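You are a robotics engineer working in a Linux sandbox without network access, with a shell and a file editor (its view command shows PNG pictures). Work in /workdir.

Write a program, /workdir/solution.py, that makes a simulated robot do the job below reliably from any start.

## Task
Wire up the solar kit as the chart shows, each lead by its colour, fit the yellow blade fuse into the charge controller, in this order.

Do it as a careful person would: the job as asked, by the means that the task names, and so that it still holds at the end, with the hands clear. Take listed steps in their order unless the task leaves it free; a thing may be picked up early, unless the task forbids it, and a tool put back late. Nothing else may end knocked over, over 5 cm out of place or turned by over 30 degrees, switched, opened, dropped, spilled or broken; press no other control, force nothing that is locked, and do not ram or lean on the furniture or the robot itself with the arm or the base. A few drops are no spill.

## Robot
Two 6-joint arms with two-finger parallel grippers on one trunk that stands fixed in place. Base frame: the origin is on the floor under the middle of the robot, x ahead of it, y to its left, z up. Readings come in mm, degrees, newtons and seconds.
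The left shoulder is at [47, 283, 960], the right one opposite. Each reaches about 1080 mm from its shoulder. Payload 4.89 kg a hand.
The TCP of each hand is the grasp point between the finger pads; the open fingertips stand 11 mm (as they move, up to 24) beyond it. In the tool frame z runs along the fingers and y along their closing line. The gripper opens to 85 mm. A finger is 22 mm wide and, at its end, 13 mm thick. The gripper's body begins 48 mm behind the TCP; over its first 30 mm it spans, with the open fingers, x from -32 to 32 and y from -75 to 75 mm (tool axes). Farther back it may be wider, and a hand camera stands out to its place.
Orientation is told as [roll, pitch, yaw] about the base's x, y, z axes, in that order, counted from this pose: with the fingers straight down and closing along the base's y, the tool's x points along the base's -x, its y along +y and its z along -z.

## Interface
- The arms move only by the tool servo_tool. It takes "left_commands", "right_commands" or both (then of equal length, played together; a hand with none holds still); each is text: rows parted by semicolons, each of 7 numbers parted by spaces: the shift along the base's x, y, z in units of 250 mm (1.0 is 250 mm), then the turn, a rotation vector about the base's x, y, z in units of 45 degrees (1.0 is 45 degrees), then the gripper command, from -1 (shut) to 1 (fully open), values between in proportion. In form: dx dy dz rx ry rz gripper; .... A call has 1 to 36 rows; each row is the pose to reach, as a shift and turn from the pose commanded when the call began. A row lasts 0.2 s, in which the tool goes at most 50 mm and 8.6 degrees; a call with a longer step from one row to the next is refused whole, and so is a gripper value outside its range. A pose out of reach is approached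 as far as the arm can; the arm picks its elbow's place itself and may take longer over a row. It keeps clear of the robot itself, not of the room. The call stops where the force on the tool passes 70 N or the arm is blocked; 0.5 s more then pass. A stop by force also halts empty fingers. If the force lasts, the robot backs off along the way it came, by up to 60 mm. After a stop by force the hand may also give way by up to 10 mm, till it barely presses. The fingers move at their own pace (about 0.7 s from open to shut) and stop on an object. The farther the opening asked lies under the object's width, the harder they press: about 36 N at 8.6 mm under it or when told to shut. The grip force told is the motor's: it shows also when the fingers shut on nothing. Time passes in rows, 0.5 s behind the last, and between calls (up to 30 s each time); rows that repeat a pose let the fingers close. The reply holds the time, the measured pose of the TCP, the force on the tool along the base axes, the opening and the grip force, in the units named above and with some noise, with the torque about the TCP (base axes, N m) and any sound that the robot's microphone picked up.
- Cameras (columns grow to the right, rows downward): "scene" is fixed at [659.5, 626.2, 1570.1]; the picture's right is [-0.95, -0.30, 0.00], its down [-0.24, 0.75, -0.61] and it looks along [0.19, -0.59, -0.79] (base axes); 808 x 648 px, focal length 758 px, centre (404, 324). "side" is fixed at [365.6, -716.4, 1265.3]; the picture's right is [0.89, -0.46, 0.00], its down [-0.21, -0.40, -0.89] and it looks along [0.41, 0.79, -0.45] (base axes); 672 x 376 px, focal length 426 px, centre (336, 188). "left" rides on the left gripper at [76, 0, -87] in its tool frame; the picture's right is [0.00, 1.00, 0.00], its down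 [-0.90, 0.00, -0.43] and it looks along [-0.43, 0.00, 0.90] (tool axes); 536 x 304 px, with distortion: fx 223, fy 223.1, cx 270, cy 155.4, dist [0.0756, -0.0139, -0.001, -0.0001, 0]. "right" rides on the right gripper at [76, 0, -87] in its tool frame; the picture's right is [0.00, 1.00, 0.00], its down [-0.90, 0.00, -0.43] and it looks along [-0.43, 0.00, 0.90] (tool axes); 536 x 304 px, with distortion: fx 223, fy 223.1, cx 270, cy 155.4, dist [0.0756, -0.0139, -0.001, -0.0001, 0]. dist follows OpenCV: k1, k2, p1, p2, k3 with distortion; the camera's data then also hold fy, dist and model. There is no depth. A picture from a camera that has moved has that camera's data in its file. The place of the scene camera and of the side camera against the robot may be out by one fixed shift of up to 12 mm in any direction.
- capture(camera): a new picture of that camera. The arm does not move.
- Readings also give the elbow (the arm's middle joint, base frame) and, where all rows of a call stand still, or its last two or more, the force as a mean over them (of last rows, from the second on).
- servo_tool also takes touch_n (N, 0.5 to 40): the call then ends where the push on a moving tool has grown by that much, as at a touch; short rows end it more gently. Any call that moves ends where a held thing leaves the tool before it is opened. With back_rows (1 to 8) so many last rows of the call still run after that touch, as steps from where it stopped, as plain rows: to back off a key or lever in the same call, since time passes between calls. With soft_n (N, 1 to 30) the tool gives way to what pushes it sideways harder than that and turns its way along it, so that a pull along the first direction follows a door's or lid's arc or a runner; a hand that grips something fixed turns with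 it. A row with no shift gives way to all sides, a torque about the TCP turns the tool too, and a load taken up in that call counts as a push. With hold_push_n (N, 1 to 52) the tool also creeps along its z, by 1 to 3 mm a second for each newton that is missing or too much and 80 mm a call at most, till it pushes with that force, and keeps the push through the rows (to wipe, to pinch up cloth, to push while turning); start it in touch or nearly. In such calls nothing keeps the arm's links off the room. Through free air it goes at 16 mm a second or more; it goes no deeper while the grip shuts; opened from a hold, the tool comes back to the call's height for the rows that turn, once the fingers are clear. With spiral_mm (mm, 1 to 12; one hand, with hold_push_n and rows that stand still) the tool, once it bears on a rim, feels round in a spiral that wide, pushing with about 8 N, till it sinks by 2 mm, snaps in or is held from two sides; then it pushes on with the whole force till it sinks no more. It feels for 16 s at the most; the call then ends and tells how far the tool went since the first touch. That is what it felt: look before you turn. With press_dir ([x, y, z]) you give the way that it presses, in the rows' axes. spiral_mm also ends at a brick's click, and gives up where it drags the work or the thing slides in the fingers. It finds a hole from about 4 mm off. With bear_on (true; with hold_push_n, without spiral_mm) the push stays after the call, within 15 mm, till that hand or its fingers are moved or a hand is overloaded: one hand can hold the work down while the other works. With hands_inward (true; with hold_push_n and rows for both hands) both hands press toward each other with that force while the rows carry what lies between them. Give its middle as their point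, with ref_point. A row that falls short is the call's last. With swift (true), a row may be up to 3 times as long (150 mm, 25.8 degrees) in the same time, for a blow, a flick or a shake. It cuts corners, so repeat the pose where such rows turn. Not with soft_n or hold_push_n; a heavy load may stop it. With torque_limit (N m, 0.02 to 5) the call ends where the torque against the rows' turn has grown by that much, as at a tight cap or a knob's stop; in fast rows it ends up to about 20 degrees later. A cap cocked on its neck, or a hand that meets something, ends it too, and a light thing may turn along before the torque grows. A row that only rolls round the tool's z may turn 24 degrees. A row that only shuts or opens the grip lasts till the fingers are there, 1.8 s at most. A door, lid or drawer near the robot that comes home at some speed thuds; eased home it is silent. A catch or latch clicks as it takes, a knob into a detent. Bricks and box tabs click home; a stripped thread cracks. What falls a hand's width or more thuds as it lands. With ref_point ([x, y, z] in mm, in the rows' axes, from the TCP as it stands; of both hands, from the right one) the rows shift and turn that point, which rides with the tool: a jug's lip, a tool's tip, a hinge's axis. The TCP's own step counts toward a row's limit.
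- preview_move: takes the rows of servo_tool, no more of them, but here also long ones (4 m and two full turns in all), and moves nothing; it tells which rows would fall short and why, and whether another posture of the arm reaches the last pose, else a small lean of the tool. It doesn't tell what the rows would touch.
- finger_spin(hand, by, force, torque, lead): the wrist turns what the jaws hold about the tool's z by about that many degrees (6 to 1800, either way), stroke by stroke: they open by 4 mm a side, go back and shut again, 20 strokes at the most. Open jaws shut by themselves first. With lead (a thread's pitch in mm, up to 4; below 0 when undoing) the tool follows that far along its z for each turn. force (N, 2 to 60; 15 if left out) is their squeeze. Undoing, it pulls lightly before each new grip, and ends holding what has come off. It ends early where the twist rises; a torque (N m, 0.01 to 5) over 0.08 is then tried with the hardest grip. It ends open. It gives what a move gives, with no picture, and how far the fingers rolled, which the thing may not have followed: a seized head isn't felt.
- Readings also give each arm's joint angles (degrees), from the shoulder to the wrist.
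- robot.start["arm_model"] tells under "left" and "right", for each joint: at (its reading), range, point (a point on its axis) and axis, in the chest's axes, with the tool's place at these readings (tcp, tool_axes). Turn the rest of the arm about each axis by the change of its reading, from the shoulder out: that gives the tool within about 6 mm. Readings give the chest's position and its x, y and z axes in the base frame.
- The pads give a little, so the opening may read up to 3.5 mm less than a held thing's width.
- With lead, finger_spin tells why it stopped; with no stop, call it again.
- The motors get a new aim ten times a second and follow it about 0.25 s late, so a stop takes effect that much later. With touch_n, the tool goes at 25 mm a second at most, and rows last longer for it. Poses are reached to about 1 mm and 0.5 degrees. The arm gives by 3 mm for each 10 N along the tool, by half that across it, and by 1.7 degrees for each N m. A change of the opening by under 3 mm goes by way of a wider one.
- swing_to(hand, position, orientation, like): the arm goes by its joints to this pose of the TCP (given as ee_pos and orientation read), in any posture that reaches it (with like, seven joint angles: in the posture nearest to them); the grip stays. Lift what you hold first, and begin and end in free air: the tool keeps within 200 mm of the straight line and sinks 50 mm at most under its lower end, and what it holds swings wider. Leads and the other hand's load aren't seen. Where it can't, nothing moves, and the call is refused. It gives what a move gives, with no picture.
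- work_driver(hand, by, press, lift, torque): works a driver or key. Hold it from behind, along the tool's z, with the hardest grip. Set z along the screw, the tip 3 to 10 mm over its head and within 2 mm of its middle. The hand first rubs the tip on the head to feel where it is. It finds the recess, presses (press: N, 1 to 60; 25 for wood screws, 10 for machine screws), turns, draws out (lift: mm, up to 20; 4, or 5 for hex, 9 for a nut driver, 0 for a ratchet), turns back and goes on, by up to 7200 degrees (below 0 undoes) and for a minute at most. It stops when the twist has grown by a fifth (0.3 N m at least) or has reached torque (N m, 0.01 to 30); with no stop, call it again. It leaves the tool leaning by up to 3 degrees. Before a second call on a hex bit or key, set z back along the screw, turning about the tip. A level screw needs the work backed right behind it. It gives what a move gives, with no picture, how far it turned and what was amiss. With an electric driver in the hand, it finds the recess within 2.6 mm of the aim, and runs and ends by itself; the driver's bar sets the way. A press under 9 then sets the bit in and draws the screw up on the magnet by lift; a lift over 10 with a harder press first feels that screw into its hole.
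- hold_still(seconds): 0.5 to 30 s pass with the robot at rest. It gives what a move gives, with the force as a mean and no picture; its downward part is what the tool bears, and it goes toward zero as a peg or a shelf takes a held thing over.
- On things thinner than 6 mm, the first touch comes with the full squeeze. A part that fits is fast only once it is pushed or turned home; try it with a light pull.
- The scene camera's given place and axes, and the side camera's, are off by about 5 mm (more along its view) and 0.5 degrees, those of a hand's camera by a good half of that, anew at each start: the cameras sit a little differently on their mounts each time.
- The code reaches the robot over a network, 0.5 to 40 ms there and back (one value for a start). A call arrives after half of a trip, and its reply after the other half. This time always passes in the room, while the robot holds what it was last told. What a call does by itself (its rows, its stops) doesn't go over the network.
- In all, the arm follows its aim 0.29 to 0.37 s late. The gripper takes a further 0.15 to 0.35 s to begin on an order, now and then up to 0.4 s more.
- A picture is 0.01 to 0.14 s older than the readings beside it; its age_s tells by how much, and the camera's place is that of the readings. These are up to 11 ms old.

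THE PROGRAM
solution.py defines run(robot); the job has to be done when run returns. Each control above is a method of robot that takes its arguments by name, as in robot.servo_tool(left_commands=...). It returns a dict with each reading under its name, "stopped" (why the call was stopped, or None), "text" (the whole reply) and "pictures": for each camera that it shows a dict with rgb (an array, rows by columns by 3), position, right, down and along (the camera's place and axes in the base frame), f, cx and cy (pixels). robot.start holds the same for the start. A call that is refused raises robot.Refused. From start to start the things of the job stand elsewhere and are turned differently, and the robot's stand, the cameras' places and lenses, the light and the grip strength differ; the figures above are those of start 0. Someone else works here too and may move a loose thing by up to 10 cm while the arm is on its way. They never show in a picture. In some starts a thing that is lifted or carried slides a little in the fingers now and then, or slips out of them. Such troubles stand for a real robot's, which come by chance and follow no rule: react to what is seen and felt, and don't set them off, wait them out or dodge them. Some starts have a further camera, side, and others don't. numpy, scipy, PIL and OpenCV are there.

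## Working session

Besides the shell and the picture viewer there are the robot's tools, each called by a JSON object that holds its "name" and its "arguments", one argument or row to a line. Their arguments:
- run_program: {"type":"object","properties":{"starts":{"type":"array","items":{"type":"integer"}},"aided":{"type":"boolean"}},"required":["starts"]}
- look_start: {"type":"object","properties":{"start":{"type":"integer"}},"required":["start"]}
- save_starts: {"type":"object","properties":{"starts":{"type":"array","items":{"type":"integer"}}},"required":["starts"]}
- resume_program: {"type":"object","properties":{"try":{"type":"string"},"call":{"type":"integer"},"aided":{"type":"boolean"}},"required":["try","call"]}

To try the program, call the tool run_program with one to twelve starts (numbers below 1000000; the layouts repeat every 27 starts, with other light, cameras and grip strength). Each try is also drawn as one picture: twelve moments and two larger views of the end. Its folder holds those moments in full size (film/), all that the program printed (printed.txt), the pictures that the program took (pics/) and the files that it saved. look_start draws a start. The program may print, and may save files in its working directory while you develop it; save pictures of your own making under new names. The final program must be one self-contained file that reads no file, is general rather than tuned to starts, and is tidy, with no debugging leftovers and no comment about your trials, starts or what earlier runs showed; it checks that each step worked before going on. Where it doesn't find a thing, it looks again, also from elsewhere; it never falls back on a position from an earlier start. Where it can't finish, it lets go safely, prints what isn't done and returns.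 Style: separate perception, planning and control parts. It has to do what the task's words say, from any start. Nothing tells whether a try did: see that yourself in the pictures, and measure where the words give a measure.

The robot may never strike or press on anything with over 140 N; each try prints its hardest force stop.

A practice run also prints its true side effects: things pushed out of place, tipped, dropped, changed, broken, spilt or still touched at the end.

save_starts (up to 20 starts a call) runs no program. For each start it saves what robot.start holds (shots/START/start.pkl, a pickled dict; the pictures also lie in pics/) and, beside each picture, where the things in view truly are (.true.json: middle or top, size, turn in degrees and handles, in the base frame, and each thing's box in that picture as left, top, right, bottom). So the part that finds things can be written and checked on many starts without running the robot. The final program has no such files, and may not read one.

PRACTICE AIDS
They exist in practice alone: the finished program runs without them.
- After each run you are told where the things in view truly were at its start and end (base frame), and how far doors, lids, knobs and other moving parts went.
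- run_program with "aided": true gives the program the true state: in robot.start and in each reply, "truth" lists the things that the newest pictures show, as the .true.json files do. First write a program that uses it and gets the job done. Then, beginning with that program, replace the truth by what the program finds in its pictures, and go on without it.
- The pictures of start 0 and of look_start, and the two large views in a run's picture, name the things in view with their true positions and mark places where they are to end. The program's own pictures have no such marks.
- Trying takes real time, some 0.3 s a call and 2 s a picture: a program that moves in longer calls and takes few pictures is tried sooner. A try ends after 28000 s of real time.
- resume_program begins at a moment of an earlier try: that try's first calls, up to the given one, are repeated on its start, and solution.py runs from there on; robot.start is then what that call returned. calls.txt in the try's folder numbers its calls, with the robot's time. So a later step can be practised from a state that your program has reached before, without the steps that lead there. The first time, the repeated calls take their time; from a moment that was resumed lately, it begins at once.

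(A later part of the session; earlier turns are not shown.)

```bash
cd /workdir && cat src/32_find_kit.py
```

```text
# --- The fixed parts ------------------------------------------------------------------

def find_holder(view):
    """Rough place of the fuse holder, the one solid black block on a white top; None if unseen."""
    around = cv2.dilate(view.bright, disc(31))
    dark = cv2.morphologyEx((view.bright < around - 1.0).astype(np.uint8), cv2.MORPH_OPEN, disc(5))
    pale = (view.layers["grey"] > 0.3) & (view.bright > around - 0.6)
    count, labels, stats, middles = cv2.connectedComponentsWithStats(dark)
    best, best_share = None, 0.75
    for label in range(1, count):
        ray = view.ray(middles[label])
        if ray[2] > -0.2:
            continue
        reach = (BENCH_HEIGHT + HOLDER_TOP[2] - 8 - view.pose.p[2]) / ray[2]
        area = stats[label, cv2.CC_STAT_AREA] * (reach / view.camera.focal[0]) ** 2
        blob = (labels == label).astype(np.uint8)
        ring = cv2.dilate(blob, disc(13)) > cv2.dilate(blob, disc(7))
        if 350 < area < 2200 and pale[ring].mean() > best_share:
            best, best_share = view.pose.p + reach * ray, pale[ring].mean()
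    return best


def face_sheet(frame, centre, size, pitch):
    return Sheet(centre, frame.R[:, 1], UP, size, pitch)


def hole_contrast(view, sheet):
    """At each cell, how much darker a socket-sized disc is than the dimmest part of its rim."""
    image = view.sample(np.where(view.fingers, np.nan, view.bright), sheet.points, np.nan)
    blind = cv2.dilate(np.isnan(image).astype(np.uint8), disc(11 / sheet.pitch)) > 0
    image = np.nan_to_num(image)
    reach = int(5.0 / sheet.pitch)
    x, y = np.meshgrid(*[np.arange(-reach, reach + 1) * sheet.pitch] * 2)
    radius, angle = np.hypot(x, y), np.arctan2(y, x)

    def mean_over(weights):
        return cv2.filter2D(image, -1, (weights / weights.sum()).astype(np.float32))

    core = mean_over(ramp(radius, 3.2, 2.2))
    rim = np.exp(-((radius - 4.0) / 0.6) ** 2)
    dimmest = np.min([mean_over(rim * np.maximum(np.cos(angle - a), 0) ** 2)
                      for a in np.radians(np.arange(0, 360, 45))], axis=0)
    return np.where(blind, 0, mean_over(rim) - core), np.where(blind, 0, dimmest - core)


def find_hole(view, frame, guess, slack):
    """The pixel of the socket within slack (sideways, up) of the guess; None if there is none."""
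    sheet = face_sheet(frame, guess, (2 * slack[0] + 12, 2 * slack[1] + 12), 0.25)
    contrast, roundness = hole_contrast(view, sheet)
    inner = (slice(24, -24), slice(24, -24))
    row, column = np.add(np.unravel_index(np.argmax(roundness[inner]), roundness[inner].shape), 24)
    if roundness[row, column] < 0.07:
        return None
    window = contrast[row - 8:row + 9, column - 8:column + 9]
    weight = np.maximum(window - 0.7 * window.max(), 0)
    offset = np.array(ndimage.center_of_mass(weight))[::-1] - 8
    return view.project(sheet.at(vec(column, row) + offset))


def port_mouths(frame):
    return frame.to_world([(0.0, offset, SOCKET_HEIGHT) for offset in PORT_OFFSETS])


def find_controller(view, guess):
    """The controller's frame from its row of four evenly spaced sockets; None if they are unseen."""
    sheet = face_sheet(guess, guess.to_world((0, 0, SOCKET_HEIGHT)), (300, 130), 0.5)
    roundness = hole_contrast(view, sheet)[1]
    peaks = np.argwhere((roundness == cv2.dilate(roundness, disc(15))) & (roundness > 0.12))
    strength = roundness[tuple(peaks.T)]
    cells = peaks[:, ::-1].astype(float)
    best, best_strength = None, 0.0
    for left, right in itertools.permutations(cells, 2):
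        span = (left - right) * sheet.pitch
        if 115 < span[0] < 195 and abs(span[1]) < 25:
            gaps = np.linalg.norm(np.linspace(left, right, 4)[:, None] - cells, axis=2) * sheet.pitch
            members = gaps.argmin(axis=1)
            if gaps.min(axis=1).max() < 3.0 and strength[members].min() > best_strength:
                best, best_strength = cells[members], strength[members].min()
    if best is None:
        return None
    pixels = view.project(sheet.at(best))
    fit = least_squares(lambda v: (view.project(port_mouths(level_pose(v[:3], v[3]))) - pixels).ravel(),
                        np.r_[guess.p, guess.heading])
    return level_pose(fit.x[:3], fit.x[3])


def calibrate(views, frame):
    """Fit the controller's frame and the cameras' mounts to the sockets as seen from many sides."""
    cameras = list({id(view.camera): view.camera for view in views}.values())
    sightings = []
    for view in views:
        for index, mouth in enumerate(port_mouths(frame)):
            pixel = find_hole(view, frame, mouth, (12, 9))
            if pixel is not None:
                sightings.append((view, index, pixel))

    def apply(values):
        for camera, error in zip(cameras, values[4:].reshape(-1, 6)):
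            camera.mount = Pose(error[:3], from_rotvec(error[3:]))
        return level_pose(values[:3], values[3])

    def misses(values):
        mouths = port_mouths(apply(values))
        return np.array([view.project(mouths[index]) - pixel for view, index, pixel in sightings])

    def residuals(values):
        return np.r_[misses(values).ravel() / 0.2, (values[4:].reshape(-1, 6) / (3, 3, 3, 0.3, 0.3, 0.3)).ravel()]

    if len(sightings) < 2 * len(views):
        raise Setback("too few of the controller's sockets are in sight")
    start = np.r_[frame.p, frame.heading, np.zeros(6 * len(cameras))]
    rough = least_squares(residuals, start, loss="soft_l1", f_scale=2.0)
    fit = least_squares(residuals, rough.x, loss="cauchy", f_scale=3.0)
    if np.median(np.linalg.norm(misses(fit.x), axis=1)) > 0.8:
        raise Setback("the views of the controller disagree")
    return apply(fit.x)


def find_devices(views, frame):
    """Rough places of the devices' sockets, from the colours of their feet in the row; None if one is unseen."""
    sheet = face_sheet(frame, frame.to_world((0, 0, 9)), (1400, 10), 2.0)
    offsets = (np.arange(sheet.shape[1]) - sheet.middle[0]) * sheet.pitch
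    weights = [view.sample(~view.fingers, sheet.points)
               * np.maximum(unit(sheet.points - view.pose.p) @ frame.R[:, 0], 0) ** 4 for view in views]
    taken, places = [(0.0, DEVICE_BOXES["controller"][0][1][1])], {}
    for device, layer in (("battery", "green"), ("fan", "blue"), ("panel", "black"), ("lamp", "grey")):
        total = sum(view.sample(view.layers[layer], sheet.points) * weight for view, weight in zip(views, weights))
        share = total.mean(axis=0) / np.maximum(sum(weights).mean(axis=0), 1e-3)
        half = DEVICE_BOXES[device][0][1][1]
        cells = 2 * int(half / sheet.pitch) + 1
        score = np.convolve(share, np.r_[np.full(8, -1 / 32), np.full(cells, 1 / cells), np.full(8, -1 / 32)], "same")
        for middle, other_half in taken:
            score[np.abs(offsets - middle) < half + other_half] = 0
        if score.max() < 0.2:
            return None
        taken.append((offsets[score.argmax()], half))
        places[device] = frame.to_world((0, taken[-1][0], SOCKET_HEIGHT))
    return places


def locate_socket(views, frame, guess):
    """The socket's mouth from views of it; None unless two of them agree."""
    found = [(view, find_hole(view, frame, guess, (22, 5))) for view in views]
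    found = [(view, pixel) for view, pixel in found if pixel is not None]
    for size in range(len(found), 1, -1):
        for group in itertools.combinations(found, size):
            fit = least_squares(
                lambda p, group=group: np.r_[np.ravel([view.project(p) - pixel for view, pixel in group]) / 0.4,
                                             frame.to_local(p)[0] / 1.5], guess)
            if np.abs(fit.fun).max() < 3.0:
                return fit.x
    return None


def find_table_front(views, frame):
    """x of the table's near edge in frame: where the bare table ends, or else where sight of it does."""
    sheet = Sheet(frame.to_world((-300, 0, 0)), frame.R[:, 0], frame.R[:, 1], (400, 900), 2.0)
    bare = sum(view.sample(view.bare, sheet.points).sum(axis=0) for view in views)
    seen = sum(view.sample(~view.fingers, sheet.points).sum(axis=0) for view in views)
    columns = np.flatnonzero((seen > 30) & (bare > 0.5 * seen))
    return frame.to_local(sheet.points[0, columns[0]])[0] if len(columns) else None


def read_chart(view, frame):
    """The lead colour that the chart gives each port; None if its four bars are not all in sight."""
    lean = unit(frame.R[:, 0] * 0.55 + UP * 0.83)
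    sheet = Sheet(frame.to_world((260, 0, 110)), -frame.R[:, 1], lean, (700, 260), 1.5)
    paper = view.sample(view.layers["grey"] * (view.light > -0.5), sheet.points) > 0.4
    bars = {}
    for colour in ("red", "yellow", "blue"):
        mask = (view.sample(view.layers[colour], sheet.points) > 0.3).astype(np.uint8)
        count, labels = cv2.connectedComponents(mask)
        for label in range(1, count):
            blob = (labels == label).astype(np.uint8)
            cells = np.argwhere(blob)[:, ::-1]
            ring = cv2.dilate(blob, disc(15)) > cv2.dilate(blob, disc(9))
            length = np.ptp(cells[:, 1])
            if length * sheet.pitch > 35 and len(cells) < 14 * length and paper[ring].mean() > 0.55:
                if length > bars.get(colour, (0,))[0]:
                    ends = [cells[np.abs(cells[:, 1] - row) <= 2].mean(axis=0)
                            for row in (cells[:, 1].min(), cells[:, 1].max())]
                    bars[colour] = (length, np.array(ends))
    if len(bars) < 3:
        return None
    order = sorted(bars, key=lambda colour: bars[colour][1][:, 0].mean())
    ends = np.array([bars[colour][1] for colour in order])
    gaps = np.diff(ends[:, :, 0].mean(axis=1))
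    if gaps.max() > 1.55 * gaps.min():
        order.insert(1 + int(gaps.argmax()), "white")
        return dict(zip(PORTS, order))
    # The white bar hardly shows on the paper, so look for the black dots at its ends.
    bright = view.sample(view.bright, sheet.points)
    dots = cv2.morphologyEx(bright, cv2.MORPH_BLACKHAT, disc(17))
    dots = cv2.dilate(cv2.erode(dots, disc(5)) * (view.sample(view.fingers, sheet.points, 1.0) < 0.1), disc(17))
    marks = [ndimage.map_coordinates(dots, (2 * ends[outer] - ends[1]).T[::-1], order=1).min() for outer in (0, 2)]
    if max(marks) < 0.3 or max(marks) < 2 * min(marks):
        return None
    order.insert(3 * int(np.argmax(marks)), "white")
    return dict(zip(PORTS, order))
```

```bash
cd /workdir && cat src/34_find_things.py src/36_close_up.py
```

```text
# --- The loose things -----------------------------------------------------------------

@dataclass
class Thing:
    """A loose thing as seen. match is the overlap of its modelled outline with its colour (0 to 1)."""
    kind: str
    colour: str
    pose: Pose
    match: float
    trust: float = 1.0
    view: View = None

    @property
    def name(self):
        return "fuse rest" if self.kind == "rest" else f"{self.colour} {self.kind}"

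    @property
    def extent(self):
        """Points of the thing's outline in its own frame, with what sticks out of it."""
        return np.vstack([box_corners(*self.box), *{"plug": [BARREL], "fuse": BLADES, "rest": []}[self.kind]])

    @property
    def underside(self):
        return self.pose.p[2] - HALF_HEIGHT[self.kind]

    @property
    def box(self):
        body = SHAPES[self.kind][0]
        return np.array([body.min(axis=0), body.max(axis=0)])


def hidden_pixels(view, kit, colour, distance):
    """Pixels that tell nothing of a thing of this colour that lies at this distance."""
    hidden = view.fingers | (view.depth_to(kit.frame, grown(kit.plug_boxes(), 2.0)) < distance)
    devices = view.depth_to(kit.frame, grown(kit.device_boxes(), 2.0))
    if colour in ("red", "yellow"):
        return hidden | (devices < distance - 12)
    return hidden | np.isfinite(devices)


class Patch:
    """The surroundings of one thing in one view, to which the thing's outline is fitted."""

    def __init__(self, view, kit, kind, colour, centre):
        self.view, self.kind, self.eye = view, kind, view.pose.p
        distance = float(np.linalg.norm(centre - self.eye))
        self.sheet = Sheet.facing(self.eye, centre, 110 if kind == "rest" else 90, max(0.7, distance / 260))
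        points = self.sheet.points
        self.colour = view.sample(view.layers[colour], points)
        others = np.max([view.layers[other] for other in COLOURS if other != colour], axis=0)
        self.known = 1 - view.sample(hidden_pixels(view, kit, colour, distance), points, 1.0)
        self.weight = self.known * (1 - 0.9 * view.sample(others, points))

    def outline(self, pose, hulls=None):
        return self.sheet.outline(self.eye, [pose.to_world(hull) for hull in hulls or SHAPES[self.kind]])

    def misfit(self, pose):
        """Falls as the outline covers more of the colour and less of anything else; in mm squared."""
        return float((self.weight * self.outline(pose) * (1 - 2 * self.colour)).sum()) * self.sheet.pitch ** 2

    def match(self, pose):
        """(overlap of outline and colour near the thing, share of the outline that is in sight)"""
        outline = self.outline(pose)
        near = cv2.dilate(outline, disc(9 / self.sheet.pitch)) * self.weight
        union = (near * np.maximum(outline, self.colour)).sum()
        overlap = (near * np.minimum(outline, self.colour)).sum() / max(union, 1e-6)
        return float(overlap), float((outline * self.weight).sum() / max(outline.sum(), 1e-6))

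    def share(self, image, pose, hulls):
        """Mean of a layer of the view over the visible outline of the hulls."""
        outline = self.outline(pose, hulls) * self.known * (1 - self.colour)
        return float((outline * self.view.sample(image, self.sheet.points)).sum() / (outline.sum() + 5.0))


def descend(cost, start, steps):
    """A local minimum of cost near start; steps are the sizes of the first moves."""
    simplex = np.vstack([start, start + np.diag(steps)])
    result = minimize(cost, start, method="Nelder-Mead",
                      options={"initial_simplex": simplex, "xatol": 0.15, "fatol": 0.5, "maxfev": 50 * len(start)})
    return result.x, result.fun


def fit_lying(view, kit, kind, colour, point):
    """The thing of this kind that best explains the colour around a point on a level surface."""
    patch = Patch(view, kit, kind, colour, point)

    def cost(values):
        return patch.misfit(level_pose((values[0], values[1], point[2]), values[2]))

    headings = sorted(range(0, 180, 15), key=lambda h: min(cost((*point[:2], h)), cost((*point[:2], h + 180))))
    starts = [headings[0], next(h for h in headings if 40 < abs(h - headings[0]) < 140)]
    if kind == "plug":
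        starts += [h + 180 for h in starts]
    values, _ = min((descend(cost, vec(*point[:2], h), vec(3, 3, 10)) for h in starts), key=lambda fit: fit[1])
    pose = level_pose((values[0], values[1], point[2]), values[2])
    if kind == "fuse":
        pose = max((pose, level_pose(pose.p, pose.heading + 180)), key=lambda p: blade_evidence(patch, p))
    match, in_sight = patch.match(pose)
    sight = pose.p - view.pose.p
    return Thing(kind, colour, pose, match, in_sight ** 2 * -unit(sight)[2] * 300 / np.linalg.norm(sight), view)


def blade_evidence(patch, pose):
    """How much the places of the fuse's blades look like bare metal rather than like their surroundings."""
    view = patch.view
    aside = [blade + vec(0, 15.0 * np.sign(blade[0, 1]), 0) for blade in BLADES]
    layers = ((view.layers["grey"], 1.0), (view.bright, -0.5))
    return sum(gain * (patch.share(image - image.mean(), pose, BLADES) - patch.share(image - image.mean(), pose, aside))
               for image, gain in layers)


def identify(view, kit, colour, point):
    """The thing of this colour at a point of a level surface; yellow may be a plug or the fuse."""
    kinds = {"wood": ("rest",), "yellow": ("plug", "fuse")}.get(colour, ("plug",))
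    fits = []
    for kind in kinds:
        sight = point + 7.0 * UP - view.pose.p
        centre = view.pose.p + sight * (1 + (HALF_HEIGHT[kind] - 7.0) / sight[2])
        fits.append(fit_lying(view, kit, kind, colour, centre))
    return max(fits, key=lambda thing: thing.match)


def find_things(view, kit, colours, centre, size):
    """The things of these colours that lie in a level rectangle (along and across the kit's x)."""
    sheet = Sheet(centre + 7.0 * UP, kit.frame.R[:, 0], kit.frame.R[:, 1], size, 1.25)
    sight = sheet.points - view.pose.p
    distance = np.linalg.norm(sight, axis=2)
    searched = (distance < 560) & (-sight[..., 2] > 0.42 * distance)
    searched &= kit.frame.to_local(sheet.points)[..., 0] > kit.table_front - 4
    things = []
    for colour in colours:
        devices = view.depth_to(kit.frame, grown(kit.device_boxes(), 2.0))
        in_sight = view.sample(np.minimum(devices, 1e4), sheet.points) > distance - 12
        known = ~hidden_pixels(view, kit, colour, 0.0) & np.isinf(view.depth_to(kit.frame, grown(kit.plug_boxes(), 3.0)))
        mask = (view.sample(view.layers[colour] * known, sheet.points) > 0.5) & searched & in_sight
        if colour == "wood":
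            mask = cv2.morphologyEx(mask.astype(np.uint8), cv2.MORPH_CLOSE, disc(9))
        thickness = cv2.distanceTransform(mask.astype(np.uint8), cv2.DIST_L2, 5) * sheet.pitch
        bulk = cv2.GaussianBlur(thickness, (0, 0), 3.0)
        for _ in range(6):
            row, column = np.unravel_index(bulk.argmax(), bulk.shape)
            if bulk[row, column] < (9.0 if colour == "wood" else 2.7):
                break
            thing = identify(view, kit, colour, sheet.points[row, column] - 7.0 * UP)
            if thing.match > 0.62:
                things.append(thing)
            cv2.circle(bulk, (int(column), int(row)), 45 if colour == "wood" else 13, 0, -1)
    return distinct(things, 10.0)


def find_on_controller(view, kit):
    """The fuse, in a list, if it lies on the controller's top."""
    sheet = Sheet(kit.frame.to_world((60, 0, CASE_HEIGHT + 7)), kit.frame.R[:, 0], kit.frame.R[:, 1], (120, 220), 1.25)
    bulk = cv2.blur(view.sample(view.layers["yellow"] * ~view.fingers, sheet.points), (13, 13))
    row, column = np.unravel_index(bulk.argmax(), bulk.shape)
    if bulk[row, column] < 0.6:
        return []
    fuse = fit_lying(view, kit, "fuse", "yellow", sheet.points[row, column] - (7 - FUSE_THICKNESS / 2) * UP)
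    return [fuse] if fuse.match > 0.62 else []


def merit(thing):
    return (thing.match - 0.6) * min(thing.trust, 1.0)


def distinct(things, spacing):
    """Of things of one colour that lie closer together than spacing, keep the best seen."""
    kept = []
    for thing in sorted(things, key=merit, reverse=True):
        if all(other.colour != thing.colour or np.linalg.norm(other.pose.p - thing.pose.p) > spacing for other in kept):
            kept.append(thing)
    return kept



# --- Close looks at one thing ---------------------------------------------------------

def refit(views, kit, thing):
    """The thing's pose from two views, which also tell whether it is propped up on something."""
    patches = [Patch(view, kit, thing.kind, thing.colour, thing.pose.p) for view in views]

    def pose_of(values):
        axes = turn("z", thing.pose.heading + values[3]) @ turn("y", values[4])
        return Pose(thing.pose.p + values[:3], axes)

    def cost(values):
        return sum(patch.misfit(pose_of(values)) for patch in patches) + 1.5 * abs(values[2]) + 0.6 * abs(values[4])

    values = np.zeros(5)
    for steps in (vec(2, 2, 3, 6, 8), vec(1, 1, 1.5, 3, 4)):
        values, _ = descend(cost, values, steps)
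    matches = [patch.match(pose_of(values)) for patch in patches]
    return replace(thing, pose=pose_of(values), match=min([m for m, in_sight in matches if in_sight > 0.4], default=0))


def fit_held(view, kit, thing, held):
    """(pose in the tool frame, match) of a thing that may have slid or swung between the pads."""
    patch = Patch(view, kit, thing.kind, thing.colour, view.tool.to_world(held.p))

    def pose_of(values):
        return Pose(held.p + vec(values[0], 0, values[1]), turn("y", values[2]) @ held.R)

    def cost(values):
        return patch.misfit(view.tool @ pose_of(values)) + 1.2 * math.hypot(*values[:2]) + 0.5 * abs(values[2])

    starts = (vec(0, 0, 0), vec(0, 5, 0), vec(4, 2, 15), vec(-4, 2, -15))
    values, _ = min((descend(cost, start, vec(2, 2, 6)) for start in starts), key=lambda fit: fit[1])
    return pose_of(values), patch.match(view.tool @ pose_of(values))[0]


def measure_seating(view, kit, socket, colour):
    """(how far the plug stands out from its seat, match)"""
    seat = kit.seat(socket)
    others = replace(kit, seated={other: c for other, c in kit.seated.items() if other != socket})
    patch = Patch(view, others, "plug", colour, seat.p)

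    def pose_of(values):
        return seat @ Pose(vec(-values[0], 0, 0), turn("x", values[1]))

    fits = [descend(lambda v: patch.misfit(pose_of(v)), vec(0, roll), vec(3, 10)) for roll in (0, 30, -30)]
    values, _ = min(fits, key=lambda fit: fit[1])
    return values[0], patch.match(pose_of(values))[0]


class Clutter:
    """What lies around a thing, as a map: flat where a lead lies, raised where something stands higher."""

    def __init__(self, view, kit, thing):
        centre = vec(*thing.pose.p[:2], thing.underside + 3.0)
        self.sheet = sheet = Sheet(centre, kit.frame.R[:, 0], kit.frame.R[:, 1], (440, 640), 1.0)
        open_view = ~view.fingers & np.isinf(view.depth_to(kit.frame, grown(kit.device_boxes(), 1.5)))
        coloured = np.max([view.layers[colour] for colour in (*COLOURS, "wood")], axis=0)
        hulls = SHAPES[thing.kind] + {"plug": [BARREL], "fuse": BLADES, "rest": []}[thing.kind]
        own = sheet.outline(view.pose.p, [thing.pose.to_world(hull) for hull in hulls], 1)
        body = sheet.outline(view.pose.p, [thing.pose.to_world(hulls[0])], 1)
        seen = view.sample(coloured * open_view, sheet.points) > 0.45
        foreign = (seen & (cv2.dilate(own, disc(5)) < 0.5)).astype(np.uint8)
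        self.flat = cv2.morphologyEx(foreign, cv2.MORPH_OPEN, np.ones((2, 2), np.uint8))
        abutting = cv2.erode(self.flat, disc(3)) * (cv2.dilate(body, disc(11)) > 0.5)
        self.raised = np.maximum(cv2.morphologyEx(self.flat, cv2.MORPH_OPEN, disc(9)),
                                 self.flat * cv2.dilate(abutting, disc(41)))
        self.raised = cv2.dilate(self.raised, disc(5))
        unknown = view.sample(open_view, sheet.points) < 0.5
        self.room = np.minimum(cv2.distanceTransform(1 - self.flat, cv2.DIST_L2, 5), np.where(unknown, 15, 60))

    def at(self, layer, points):
        cells = np.round(self.sheet.cells(points)).astype(int)
        return layer[np.clip(cells[..., 1], 0, layer.shape[0] - 1), np.clip(cells[..., 0], 0, layer.shape[1] - 1)]
```

```bash
cd /workdir && cat src/40_space.py src/42_grasps.py src/44_plans.py
```

```text
# ======================================================================================
# Planning
# ======================================================================================

WRIST_RADIUS = 45.0
HOVER_HEIGHT = 55.0


class ArmModel:
    """The reach of one arm with its elbow up, from the robot's own description of its joints."""

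    def __init__(self, joints, chest):
        points, axes = np.array(joints["point"], float), np.array(joints["axis"], float)
        wrist = points[5] + axes[5] * ((points[6] - points[5]) @ axes[5])
        self.base = chest.to_world(points[0])
        self.offset = (wrist - points[0]) @ axes[1]
        self.hand = np.linalg.norm(joints["tcp"] - wrist)
        upper, fore, self.link = np.linalg.norm(
            np.cross([points[3] - points[1], points[4] - points[3], wrist - points[4]], axes[1]), axis=1)
        self.longest = upper + fore - 20.0

    def heading(self, pose):
        """The heading of the plane in which the arm folds."""
        out = pose.p - self.hand * pose.R[:, 2] - self.base
        return heading_of(out) - math.degrees(math.asin(self.offset / max(math.hypot(*out[:2]), 200.0)))

    def wrist_balls(self, pose):
        """Centres of balls that hold the wrist; None if the pose is out of reach."""
        heading = self.heading(pose)
        ahead, side = heading_vector(heading), heading_vector(heading + 90)
        link = unit(np.cross(pose.R[:, 2], side))
        wrist = pose.p - self.hand * pose.R[:, 2]
        joint = wrist - self.link * link
        stretch = math.hypot((joint - self.base) @ ahead, joint[2] - self.base[2])
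        if not 300 < stretch < self.longest or link @ pose.R[:, 0] > math.cos(math.radians(14)):
            return None
        return np.vstack([wrist + np.outer((-25, 15, 50, 85), pose.R[:, 2]), wrist - np.outer((50, 115), link),
                          joint - np.outer((0.4, 0.8, 1.2), self.offset * side)])


@functools.lru_cache(maxsize=None)
def hand_points(opening):
    """Points on the hand's surface, in the tool frame."""
    inner, tip = opening / 2, fingertip_reach(opening)
    knuckle = 63 + 0.25 * inner
    points = []
    for back in range(0, 100, 8):
        outer = np.interp(back, (0, 26, 36, 46, 54, 84), (*(inner + vec(13, 13, 18, 30, 34)), knuckle))
        half = 11 if back < 30 else 14
        for side in (-1, 1):
            points += [(x, side * y, tip - back) for x in (-half, 0, half) for y in ((inner + outer) / 2, outer)]
            points += [(x, side * inner, tip - back) for x in ((-11, 11) if back < 38 else (-20, 20))]
    for angle in np.radians(np.arange(0, 360, 24)):
        points += [(radius * math.cos(angle), 40 * math.sin(angle), z)
                   for radius, z in ((32, -48), (32, -70), (39, -88), (39, -115), (41, -142))]
    for low, high in (((45, -16, -116), (98, 16, -80)), ((-58, -21, -118), (-35, 21, -79))):
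        points += list(itertools.product(*np.linspace(low, high, 3).T))
    return np.array(points, float)


def gap_to_boxes(points, boxes):
    """The least distance from any of the points to any of the boxes."""
    outside = np.maximum(np.maximum(boxes[:, :1] - points, points - boxes[:, 1:]), 0)
    return math.sqrt((outside ** 2).sum(axis=2).min(initial=1e8))


def lean_and_spin(axes):
    """Split a tool orientation into its lean from the vertical (a rotation vector) and a spin about it."""
    lean = unit(np.cross(-UP, axes[:, 2])) * math.degrees(math.acos(np.clip(-axes[2, 2], -1, 1)))
    return lean, heading_of((from_rotvec(-lean) @ axes @ FINGERS_DOWN)[:, 0])


class Space:
    """Where the hands may go: within their reach and clear of the table and the kit."""

    TRAVEL_HEIGHT = 50.0     # over the table: above the loose things and the leads
    TRAVEL_GAP = 10.0

    def __init__(self, start):
        chest = Pose(vec(*start["chest position"]), np.array(start["chest axes"], float).T)
        self.arms = {hand: ArmModel(start["arm_model"][hand], chest) for hand in HANDS}
        self.frame = level_pose(BENCH_HEIGHT * UP, 0.0)
        self.boxes = np.zeros((0, 2, 3))

    def update(self, kit):
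        self.frame, self.boxes = kit.frame, np.concatenate([kit.device_boxes(), kit.plug_boxes()])

    def gap(self, hand, pose, opening, floor=0.0, load=()):
        """The hand's distance from the kit; -1 if out of reach or lower than floor over the table."""
        balls = self.arms[hand].wrist_balls(pose)
        if balls is None:
            return -1.0
        points = self.frame.to_local(pose.to_world(np.vstack([hand_points(round(opening)), *load])))
        if points[:, 2].min() < floor:
            return -1.0
        near = (self.boxes[:, 0] < points.max(axis=0) + 60) & (self.boxes[:, 1] > points.min(axis=0) - 60)
        return min(gap_to_boxes(points, self.boxes[near.all(axis=1)]),
                   gap_to_boxes(self.frame.to_local(balls), self.boxes) - WRIST_RADIUS)

    def path(self, hand, waypoints, step=10.0):
        """Closely spaced poses through the waypoints; the wrist spins the way that its joint allows."""
        def coordinates(pose):
            (lean, spin), ahead = lean_and_spin(pose.R), self.arms[hand].heading(pose)
            return np.r_[pose.p, lean, ahead + wrap(spin - ahead)]

        poses = [waypoints[0]]
        for a, b in itertools.pairwise(map(coordinates, waypoints)):
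            count = math.ceil(max(np.linalg.norm((b - a)[:3]), 4 * np.linalg.norm((b - a)[3:]), 1e-3) / step)
            poses += [Pose(c[:3], from_rotvec(c[3:6]) @ tool_axes(c[6])) for c in np.linspace(a, b, count + 1)[1:]]
        return poses

    def clear(self, hand, waypoints, opening, margin, floor=0.0, load=()):
        return all(self.gap(hand, pose, opening, floor, load) >= margin
                   for pose in self.path(hand, waypoints, 15.0)[::-1])

    def route(self, hand, start, goal, opening, load=(), arch=0.0):
        """Waypoints from start to goal, as straight as the kit allows, or arched; None if there is no way."""
        margin = min(self.TRAVEL_GAP, *(0.6 * self.gap(hand, end, opening, -9, load) for end in (start, goal)))
        heights = [pose.to_world(hand_points(round(opening)))[:, 2].min() - self.frame.p[2] for pose in (start, goal)]
        floor = min(self.TRAVEL_HEIGHT, min(heights) - 3)

        def aside(pose, back, up):
            inward = unit((self.arms[hand].base - pose.p) * vec(1, 1, 0))
            return pose.shifted(back * unit(inward - self.frame.R[:, 0]) + up * UP)

        detours = sorted(itertools.product((0, 40, 90, 170), (0, 30, 80, 160)), key=sum)
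        arched = [pose.shifted(0.15 * (other.p - pose.p) + arch * UP) for pose, other in ((start, goal), (goal, start))]
        tries = ([arched, []] if arch > 20 else [[]]) + [[aside(start, *way), aside(goal, *way)] for way in detours[1:]]
        tries += [[aside(start, 0, up), aside(start, back, up), aside(goal, back, up), aside(goal, 0, up)]
                  for back in (90, 170) for up in (0, 60, 120)]
        for vias in tries:
            if self.clear(hand, [start, *vias, goal], opening, margin, floor, load):
                return [*vias, goal]
        return None

    def viewpoint(self, hand, target, distance, heading=0.0, tilt=0.0, roll=0.0, opening=85.0):
        """A pose that shows the target clear of the fingers, as near the wish as can be; else None."""
        for more_tilt, farther in sorted(itertools.product((0, 8, 16, 26), (0, 30, 70, 120)),
                                         key=lambda change: 5 * change[0] + change[1]):
            axes = tool_axes(heading, tilt + more_tilt, roll)
            pose = Pose(target - axes @ (CLEAR_SIGHT * (distance + farther) + CAMERA_IN_TOOL), axes)
            if self.gap(hand, pose, opening, self.TRAVEL_HEIGHT) > 1.5 * self.TRAVEL_GAP:
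                return pose
        return None

    def parking(self, hand):
        base = self.arms[hand].base
        return Pose(base + vec(470.0, math.copysign(130.0, base[1]), 120.0), FINGERS_DOWN)


# --- Grasps ---------------------------------------------------------------------------

class Style(NamedTuple):
    """How the hand sits on a thing that lies flat."""
    spin: float      # the hand's heading less the thing's: a multiple of 90
    skew: float      # further spin, which the closing fingers pass on to the thing
    tilt: float
    roll: float
    along: float     # how far ahead of the thing's middle the fingertips are, in the hand's heading
    spare: float     # opening beyond the thing's width
    rise: float      # the fingertips' height over the surface

    @property
    def height(self):
        """The height on the thing's side from which the pads bite."""
        return self.rise + (self.spare / 2 + 13) * abs(math.sin(math.radians(self.roll)))


def styles(highest, **options):
    """The combinations of the options, each given as {value: cost}, as (cost, style)."""
    choices = itertools.product(*(options[name].items() for name in Style._fields))
    priced = [(sum(cost for _, cost in choice), Style(*(value for value, _ in choice))) for choice in choices]
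    return sorted((cost, style) for cost, style in priced if style.height <= highest)


def end_on_styles(over, half_width):
    """Pinches on a thing's two ends, above what sticks out of them; they need no room at its sides."""
    priced = styles(99, spin={90: 6, 270: 6}, skew={0: 0, 12: 2, -12: 2}, tilt={25: 0, 15: 1, 38: 2}, roll={0: 0},
                    along={-1: 0, -4: 1, -7: 3}, spare={12: 0}, rise={0: 0})

    def rise(style):
        tilt = math.radians(style.tilt)
        return over - max(11 * math.cos(tilt) - style.along - half_width, 0) * math.tan(tilt)

    return [(cost, style._replace(rise=max(rise(style), 2.0))) for cost, style in priced]


PLUGGING_STYLES = styles(7.5, spin={0: 0}, skew={0: 0, 12: 3, -12: 3, 24: 9, -24: 9}, tilt={25: 0, 15: 2, 35: 3, 5: 5},
                         roll={0: 0, 10: 4, -10: 4, 20: 13, -20: 13}, along={-2: 0, -8: 3, 3: 5},
                         spare={14: 0, 7: 4}, rise={1.5: 0, 5.5: 4})
FITTING_STYLES = styles(1.0, spin={180: 0}, skew={0: 0}, tilt={-55: 0, -48: 2}, roll={0: 0}, along={-4: 0},
                        spare={12: 0, 8: 3}, rise={0.8: 0})
MOVING_STYLES = {
    "plug": sorted(end_on_styles(11.0, 3.7) + styles(
        7.5, spin={0: 0, 180: 2}, skew={0: 0, 20: 5, -20: 5}, tilt={15: 0, 30: 2, 0: 1, -15: 2, -30: 4},
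        roll={0: 0, 10: 3, -10: 3, 20: 9, -20: 9}, along={0: 0, -13: 3, 13: 3}, spare={14: 0, 7: 4}, rise={1.5: 0, 5.5: 4})),
    "fuse": sorted(end_on_styles(5.6, 11.0) + styles(
        4.6, spin={0: 0, 180: 0}, skew={0: 0, 15: 4, -15: 4}, tilt={15: 0, 30: 2, 0: 1, -15: 1, -30: 3},
        roll={0: 0, 8: 5, -8: 5}, along={0: 0, -8: 3, 8: 3}, spare={14: 0, 8: 3}, rise={1.2: 0, 4.5: 6})),
    "rest": styles(9, spin={0: 0, 90: 0, 180: 0, 270: 0}, skew={0: 0}, tilt={10: 0, 25: 1, -10: 1, -25: 3}, roll={0: 0},
                   along={0: 0, -14: 3, 14: 3}, spare={14: 0, 8: 3}, rise={6.5: 0}),
}


def backed_off(pose, height=HOVER_HEIGHT):
    """The pose drawn back along the fingers till it is about that much higher."""
    return pose.shifted(-pose.R[:, 2] * height / max(-pose.R[2, 2], 0.8))


@dataclass
class Grasp:
    hand: str
    thing: Thing
    style: Style

    def __post_init__(self):
        self.width = np.ptp(self.thing.box[:, 0 if self.style.spin % 180 else 1])
        self.opening = self.width + self.style.spare
        self.pose = self._tool_pose(self.style)

    def held(self):
        """The thing's pose in the tool frame, once the fingers have shut and squared it."""
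        square = self.style._replace(skew=0, roll=0, rise=self.style.height)
        return self._tool_pose(square).inverse() @ self.thing.pose

    def _tool_pose(self, style):
        pose = self.thing.pose
        axes = tool_axes(pose.heading + style.spin + style.skew, style.tilt, style.roll)
        pinch = pose.p + style.along * heading_vector(pose.heading + style.spin)
        drop = 11 * abs(axes[2, 0]) + (self.opening / 2 + 13) * abs(axes[2, 1])
        tip = vec(*pinch[:2], self.thing.underside + style.rise + drop)
        across = unit(axes[:, 1] * vec(1, 1, 0))
        tip += across * ((pinch + 3 * UP - tip) @ axes[:, 1]) / (across @ axes[:, 1])
        return Pose(tip - fingertip_reach(self.width) * axes[:, 2], axes)

    def crowding(self, clutter):
        """The cost of what lies where the fingertips land and sweep."""
        x, y, back = np.meshgrid(np.linspace(-11, 11, 8), np.linspace(self.width / 2, self.opening / 2 + 13, 8), (0, 10))
        strip = np.column_stack([x.ravel(), y.ravel(), fingertip_reach(self.width) - back.ravel()])
        points = self.pose.to_world(np.vstack([strip, strip * vec(1, -1, 1)]))
        heights = points[:, 2] - self.thing.underside
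        flat = clutter.at(clutter.flat, points) * (heights < 12) * (1.0 if self.style.rise < 4 else 0.1)
        raised = clutter.at(clutter.raised, points) * (heights < 19)
        return 150 * flat.mean() + 500 * raised.mean()


def can_enter(space, hand, pose, opening, margin=2.0):
    """Whether the hand can come down along its fingers to this pose."""
    return all(space.gap(hand, backed_off(pose, share * HOVER_HEIGHT), opening) >= margin
               for share in (0.0, 1.0, 0.25, 0.5, 0.75))


def grasps_by_cost(space, thing, clutter, priced_styles, hands, limit):
    """The grasps that the hands can make, cheapest first, as (cost, grasp)."""
    hands = sorted(hands, key=lambda hand: abs(space.arms[hand].base[1] - thing.pose.p[1]))
    margin = 2.0 if thing.underside < space.frame.p[2] + 30 else 0.3
    waiting = []
    for number, (cost, style) in enumerate([*priced_styles, (limit, None)]):
        while waiting and waiting[0][0] <= min(cost, limit):
            total, _, grasp = heapq.heappop(waiting)
            yield total, grasp
        if cost >= limit:
            return
        for rank, hand in enumerate(hands):
            grasp = Grasp(hand, thing, style)
            if can_enter(space, hand, grasp.pose, grasp.opening, margin):
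                tight = max(0.0, 6 - space.gap(hand, grasp.pose, grasp.opening))
                crowding = grasp.crowding(clutter) if clutter else 0.0
                heapq.heappush(waiting, (cost + rank + tight + crowding, (number, rank), grasp))


# --- What to do with a thing ----------------------------------------------------------

@dataclass
class Plan:
    """Take the thing with this grasp, then set it down at place or, with no place, fit it."""
    cost: float
    grasp: Grasp
    place: Pose = None


class Planner:
    DETOUR = 13.0          # the cost of setting a thing down and taking it anew
    LIMIT = 70.0

    def __init__(self, space, kit):
        self.space, self.kit = space, kit

    def plugging_pose(self, hand, held, socket):
        """The tool's pose with the held plug home in the socket, rolled as little as can be; else None."""
        seat = self.kit.seat(socket)
        for roll in (0, 12, -12, 24, -24):
            pose = Pose(seat.p, seat.R @ turn("x", roll)) @ held.inverse()
            steps = (pose, pose.shifted(-25 * seat.R[:, 0]), backed_off(pose, 25), backed_off(pose))
            if all(self.space.gap(hand, step, PLUG_WIDTH + 12) >= 2.0 for step in steps):
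                return pose
        return None

    def fitting_pose(self, hand, held):
        """The tool's pose with the held fuse home in its holder; None if the hand cannot get there."""
        for heading in (0, 180):
            pose = self.kit.fuse_seat(heading) @ held.inverse()
            if all(self.space.gap(hand, pose.shifted(up * UP), FUSE_WIDTH) > 0 for up in (12, 45)):
                return pose
        return None

    def for_plug(self, plug, socket, clutter, shunned):
        def pluggable(grasp):
            return self.plugging_pose(grasp.hand, grasp.held, socket) is not None

        def usable(place):
            return self._direct(replace(plug, pose=place), None, PLUGGING_STYLES[:2], pluggable, ()) is not None

        anchors = [self.kit.sockets[other] for other, colour in self.kit.seated.items() if colour == plug.colour]
        direct = self._direct(plug, clutter, PLUGGING_STYLES, pluggable, shunned)
        places = [(cost, place) for cost, place in self._table_places(plug, clutter)
                  if all(np.linalg.norm(place.p - anchor) < LEAD_LENGTH - 60 for anchor in anchors)]
        return self._moving(plug, clutter, places, usable, shunned, direct) or direct

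    def for_fuse(self, fuse, clutter, shunned, fit):
        """Fit the fuse if that is asked and it lies well; else bring it onto the controller's top."""
        def fittable(grasp):
            return self.fitting_pose(grasp.hand, grasp.held) is not None

        def usable(place):
            on_table = place.p[2] < self.kit.table + 30
            return on_table or self._direct(replace(fuse, pose=place), None, FITTING_STYLES, fittable, ()) is not None

        direct = self._direct(fuse, clutter, FITTING_STYLES, fittable, shunned) if fit else None
        places = [(0.02 * abs(heading) + 0.05 * x, self.kit.frame @ level_pose((x, y, CASE_HEIGHT + FUSE_THICKNESS / 2), heading))
                  for x, y in ((30, 58), (30, -58), (45, 65), (45, -65)) for heading in (40, -40, 65, -65, 95, -95)]
        places += [(cost + self.DETOUR, place) for cost, place in self._table_places(fuse, clutter)]
        return self._moving(fuse, clutter, places, usable, shunned, direct) or direct

    def for_rest(self, rest, home, clutter, shunned):
        return self._moving(rest, clutter, [(0.0, home)], lambda place: True, shunned, None)

    def _direct(self, thing, clutter, priced_styles, serves, shunned):
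        hands = [hand for hand in HANDS if any(serves(Grasp(hand, thing, style._replace(tilt=tilt)))
                                               for _, style in priced_styles[:1] for tilt in (style.tilt, style.tilt + 10))]
        for cost, grasp in grasps_by_cost(self.space, thing, clutter, priced_styles, hands, self.LIMIT):
            if (grasp.hand, grasp.style) not in shunned and serves(grasp):
                return Plan(cost, grasp)
        return None

    def _moving(self, thing, clutter, places, usable, shunned, rival):
        """The cheapest way to set the thing down at a usable place, if that is cheaper than the rival plan."""
        best, limit = None, rival.cost - self.DETOUR if rival else self.LIMIT
        places = sorted(places, key=lambda priced: priced[0])
        is_usable = functools.cache(lambda index: usable(places[index][1]))
        grasps = grasps_by_cost(self.space, thing, clutter, MOVING_STYLES[thing.kind], HANDS, limit)
        for cost, grasp in itertools.islice(grasps, 30):
            if (grasp.hand, grasp.style) in shunned:
                continue
            for index, (more, place) in enumerate(places):
                if cost + more - places[0][0] >= limit:
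                    break
                pose = place @ grasp.held.inverse()
                if can_enter(self.space, grasp.hand, pose, grasp.opening, 0.3) and is_usable(index):
                    best, limit = Plan(cost + more + self.DETOUR, grasp, place), cost + more - places[0][0]
                    break
        return best

    def _table_places(self, thing, clutter):
        """Roomy places on the table near the thing, with it turned toward the kit, as (cost, pose)."""
        frame = self.kit.frame
        now = frame.inverse() @ thing.pose
        places = []
        for x in np.arange(-75, self.kit.table_front + 55, -25):
            for y in now.p[1] + np.arange(-275, 276, 25):
                spot = vec(x, y, HALF_HEIGHT[thing.kind])
                cramped = max(0.0, 42 - clutter.at(clutter.room, frame.to_world(spot)))
                for swing in {round(np.clip(-now.heading, -most, most)) for most in (20, 55, 100)}:
                    heading = now.heading + swing
                    cost = 0.03 * np.linalg.norm(spot - now.p) + 0.4 * cramped + 0.03 * abs(heading)
                    if np.linalg.norm(spot - now.p) > 30 or abs(swing) > 30:
                        places.append((cost, frame @ level_pose(spot, heading)))
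        return places

    def resting_place(self, thing, now):
        """Where to put a held thing down for a fresh grip: under where it is, clear of the kit."""
        local = self.kit.frame.to_local(now.p)
        if thing.kind == "fuse" and local[0] > -30:
            return self.kit.frame @ level_pose((30, 58, CASE_HEIGHT + FUSE_THICKNESS / 2), 40)
        x = np.clip(local[0], self.kit.table_front + 60, -110)
        return level_pose(self.kit.frame.to_world((x, local[1], HALF_HEIGHT[thing.kind])), now.heading)

    def dragging(self, thing, clutter):
        """(hand, tool pose with its shut fingertips on the thing, shift) to draw it out; else None."""
        top = thing.pose.p + HALF_HEIGHT[thing.kind] * UP
        depth = self.kit.frame.to_local(top)[0]
        best, best_gap = None, 1.5
        for hand, heading, tilt, roll in itertools.product(HANDS, range(-90, 91, 22), (0, 10, 20, 30), range(-30, 31, 10)):
            axes = tool_axes(heading, tilt, roll)
            points = hand_points(0) @ axes.T
            pose = Pose(top - points[points[:, 2] < points[:, 2].min() + 1].mean(axis=0), axes)
            shift = -max(depth + 55, 40) * self.kit.frame.R[:, 0]
            steps = [backed_off(pose, up) for up in (0, 30, 60, 90)] + [pose.shifted(share * shift) for share in (0.3, 0.6, 1)]
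            gap = math.inf
            for step in steps:
                gap = min(gap, self.space.gap(hand, step, 0), 12.0) if gap > best_gap else gap
            if gap > best_gap:
                best, best_gap = (hand, pose, shift), gap
        return best


def outer_plug(plugs, kit):
    """Of a lead's two loose plugs, the one to take first: it leaves without crossing its own lead."""
    return min(plugs, key=lambda plug: kit.frame.to_local(plug.pose.p)[0])
```

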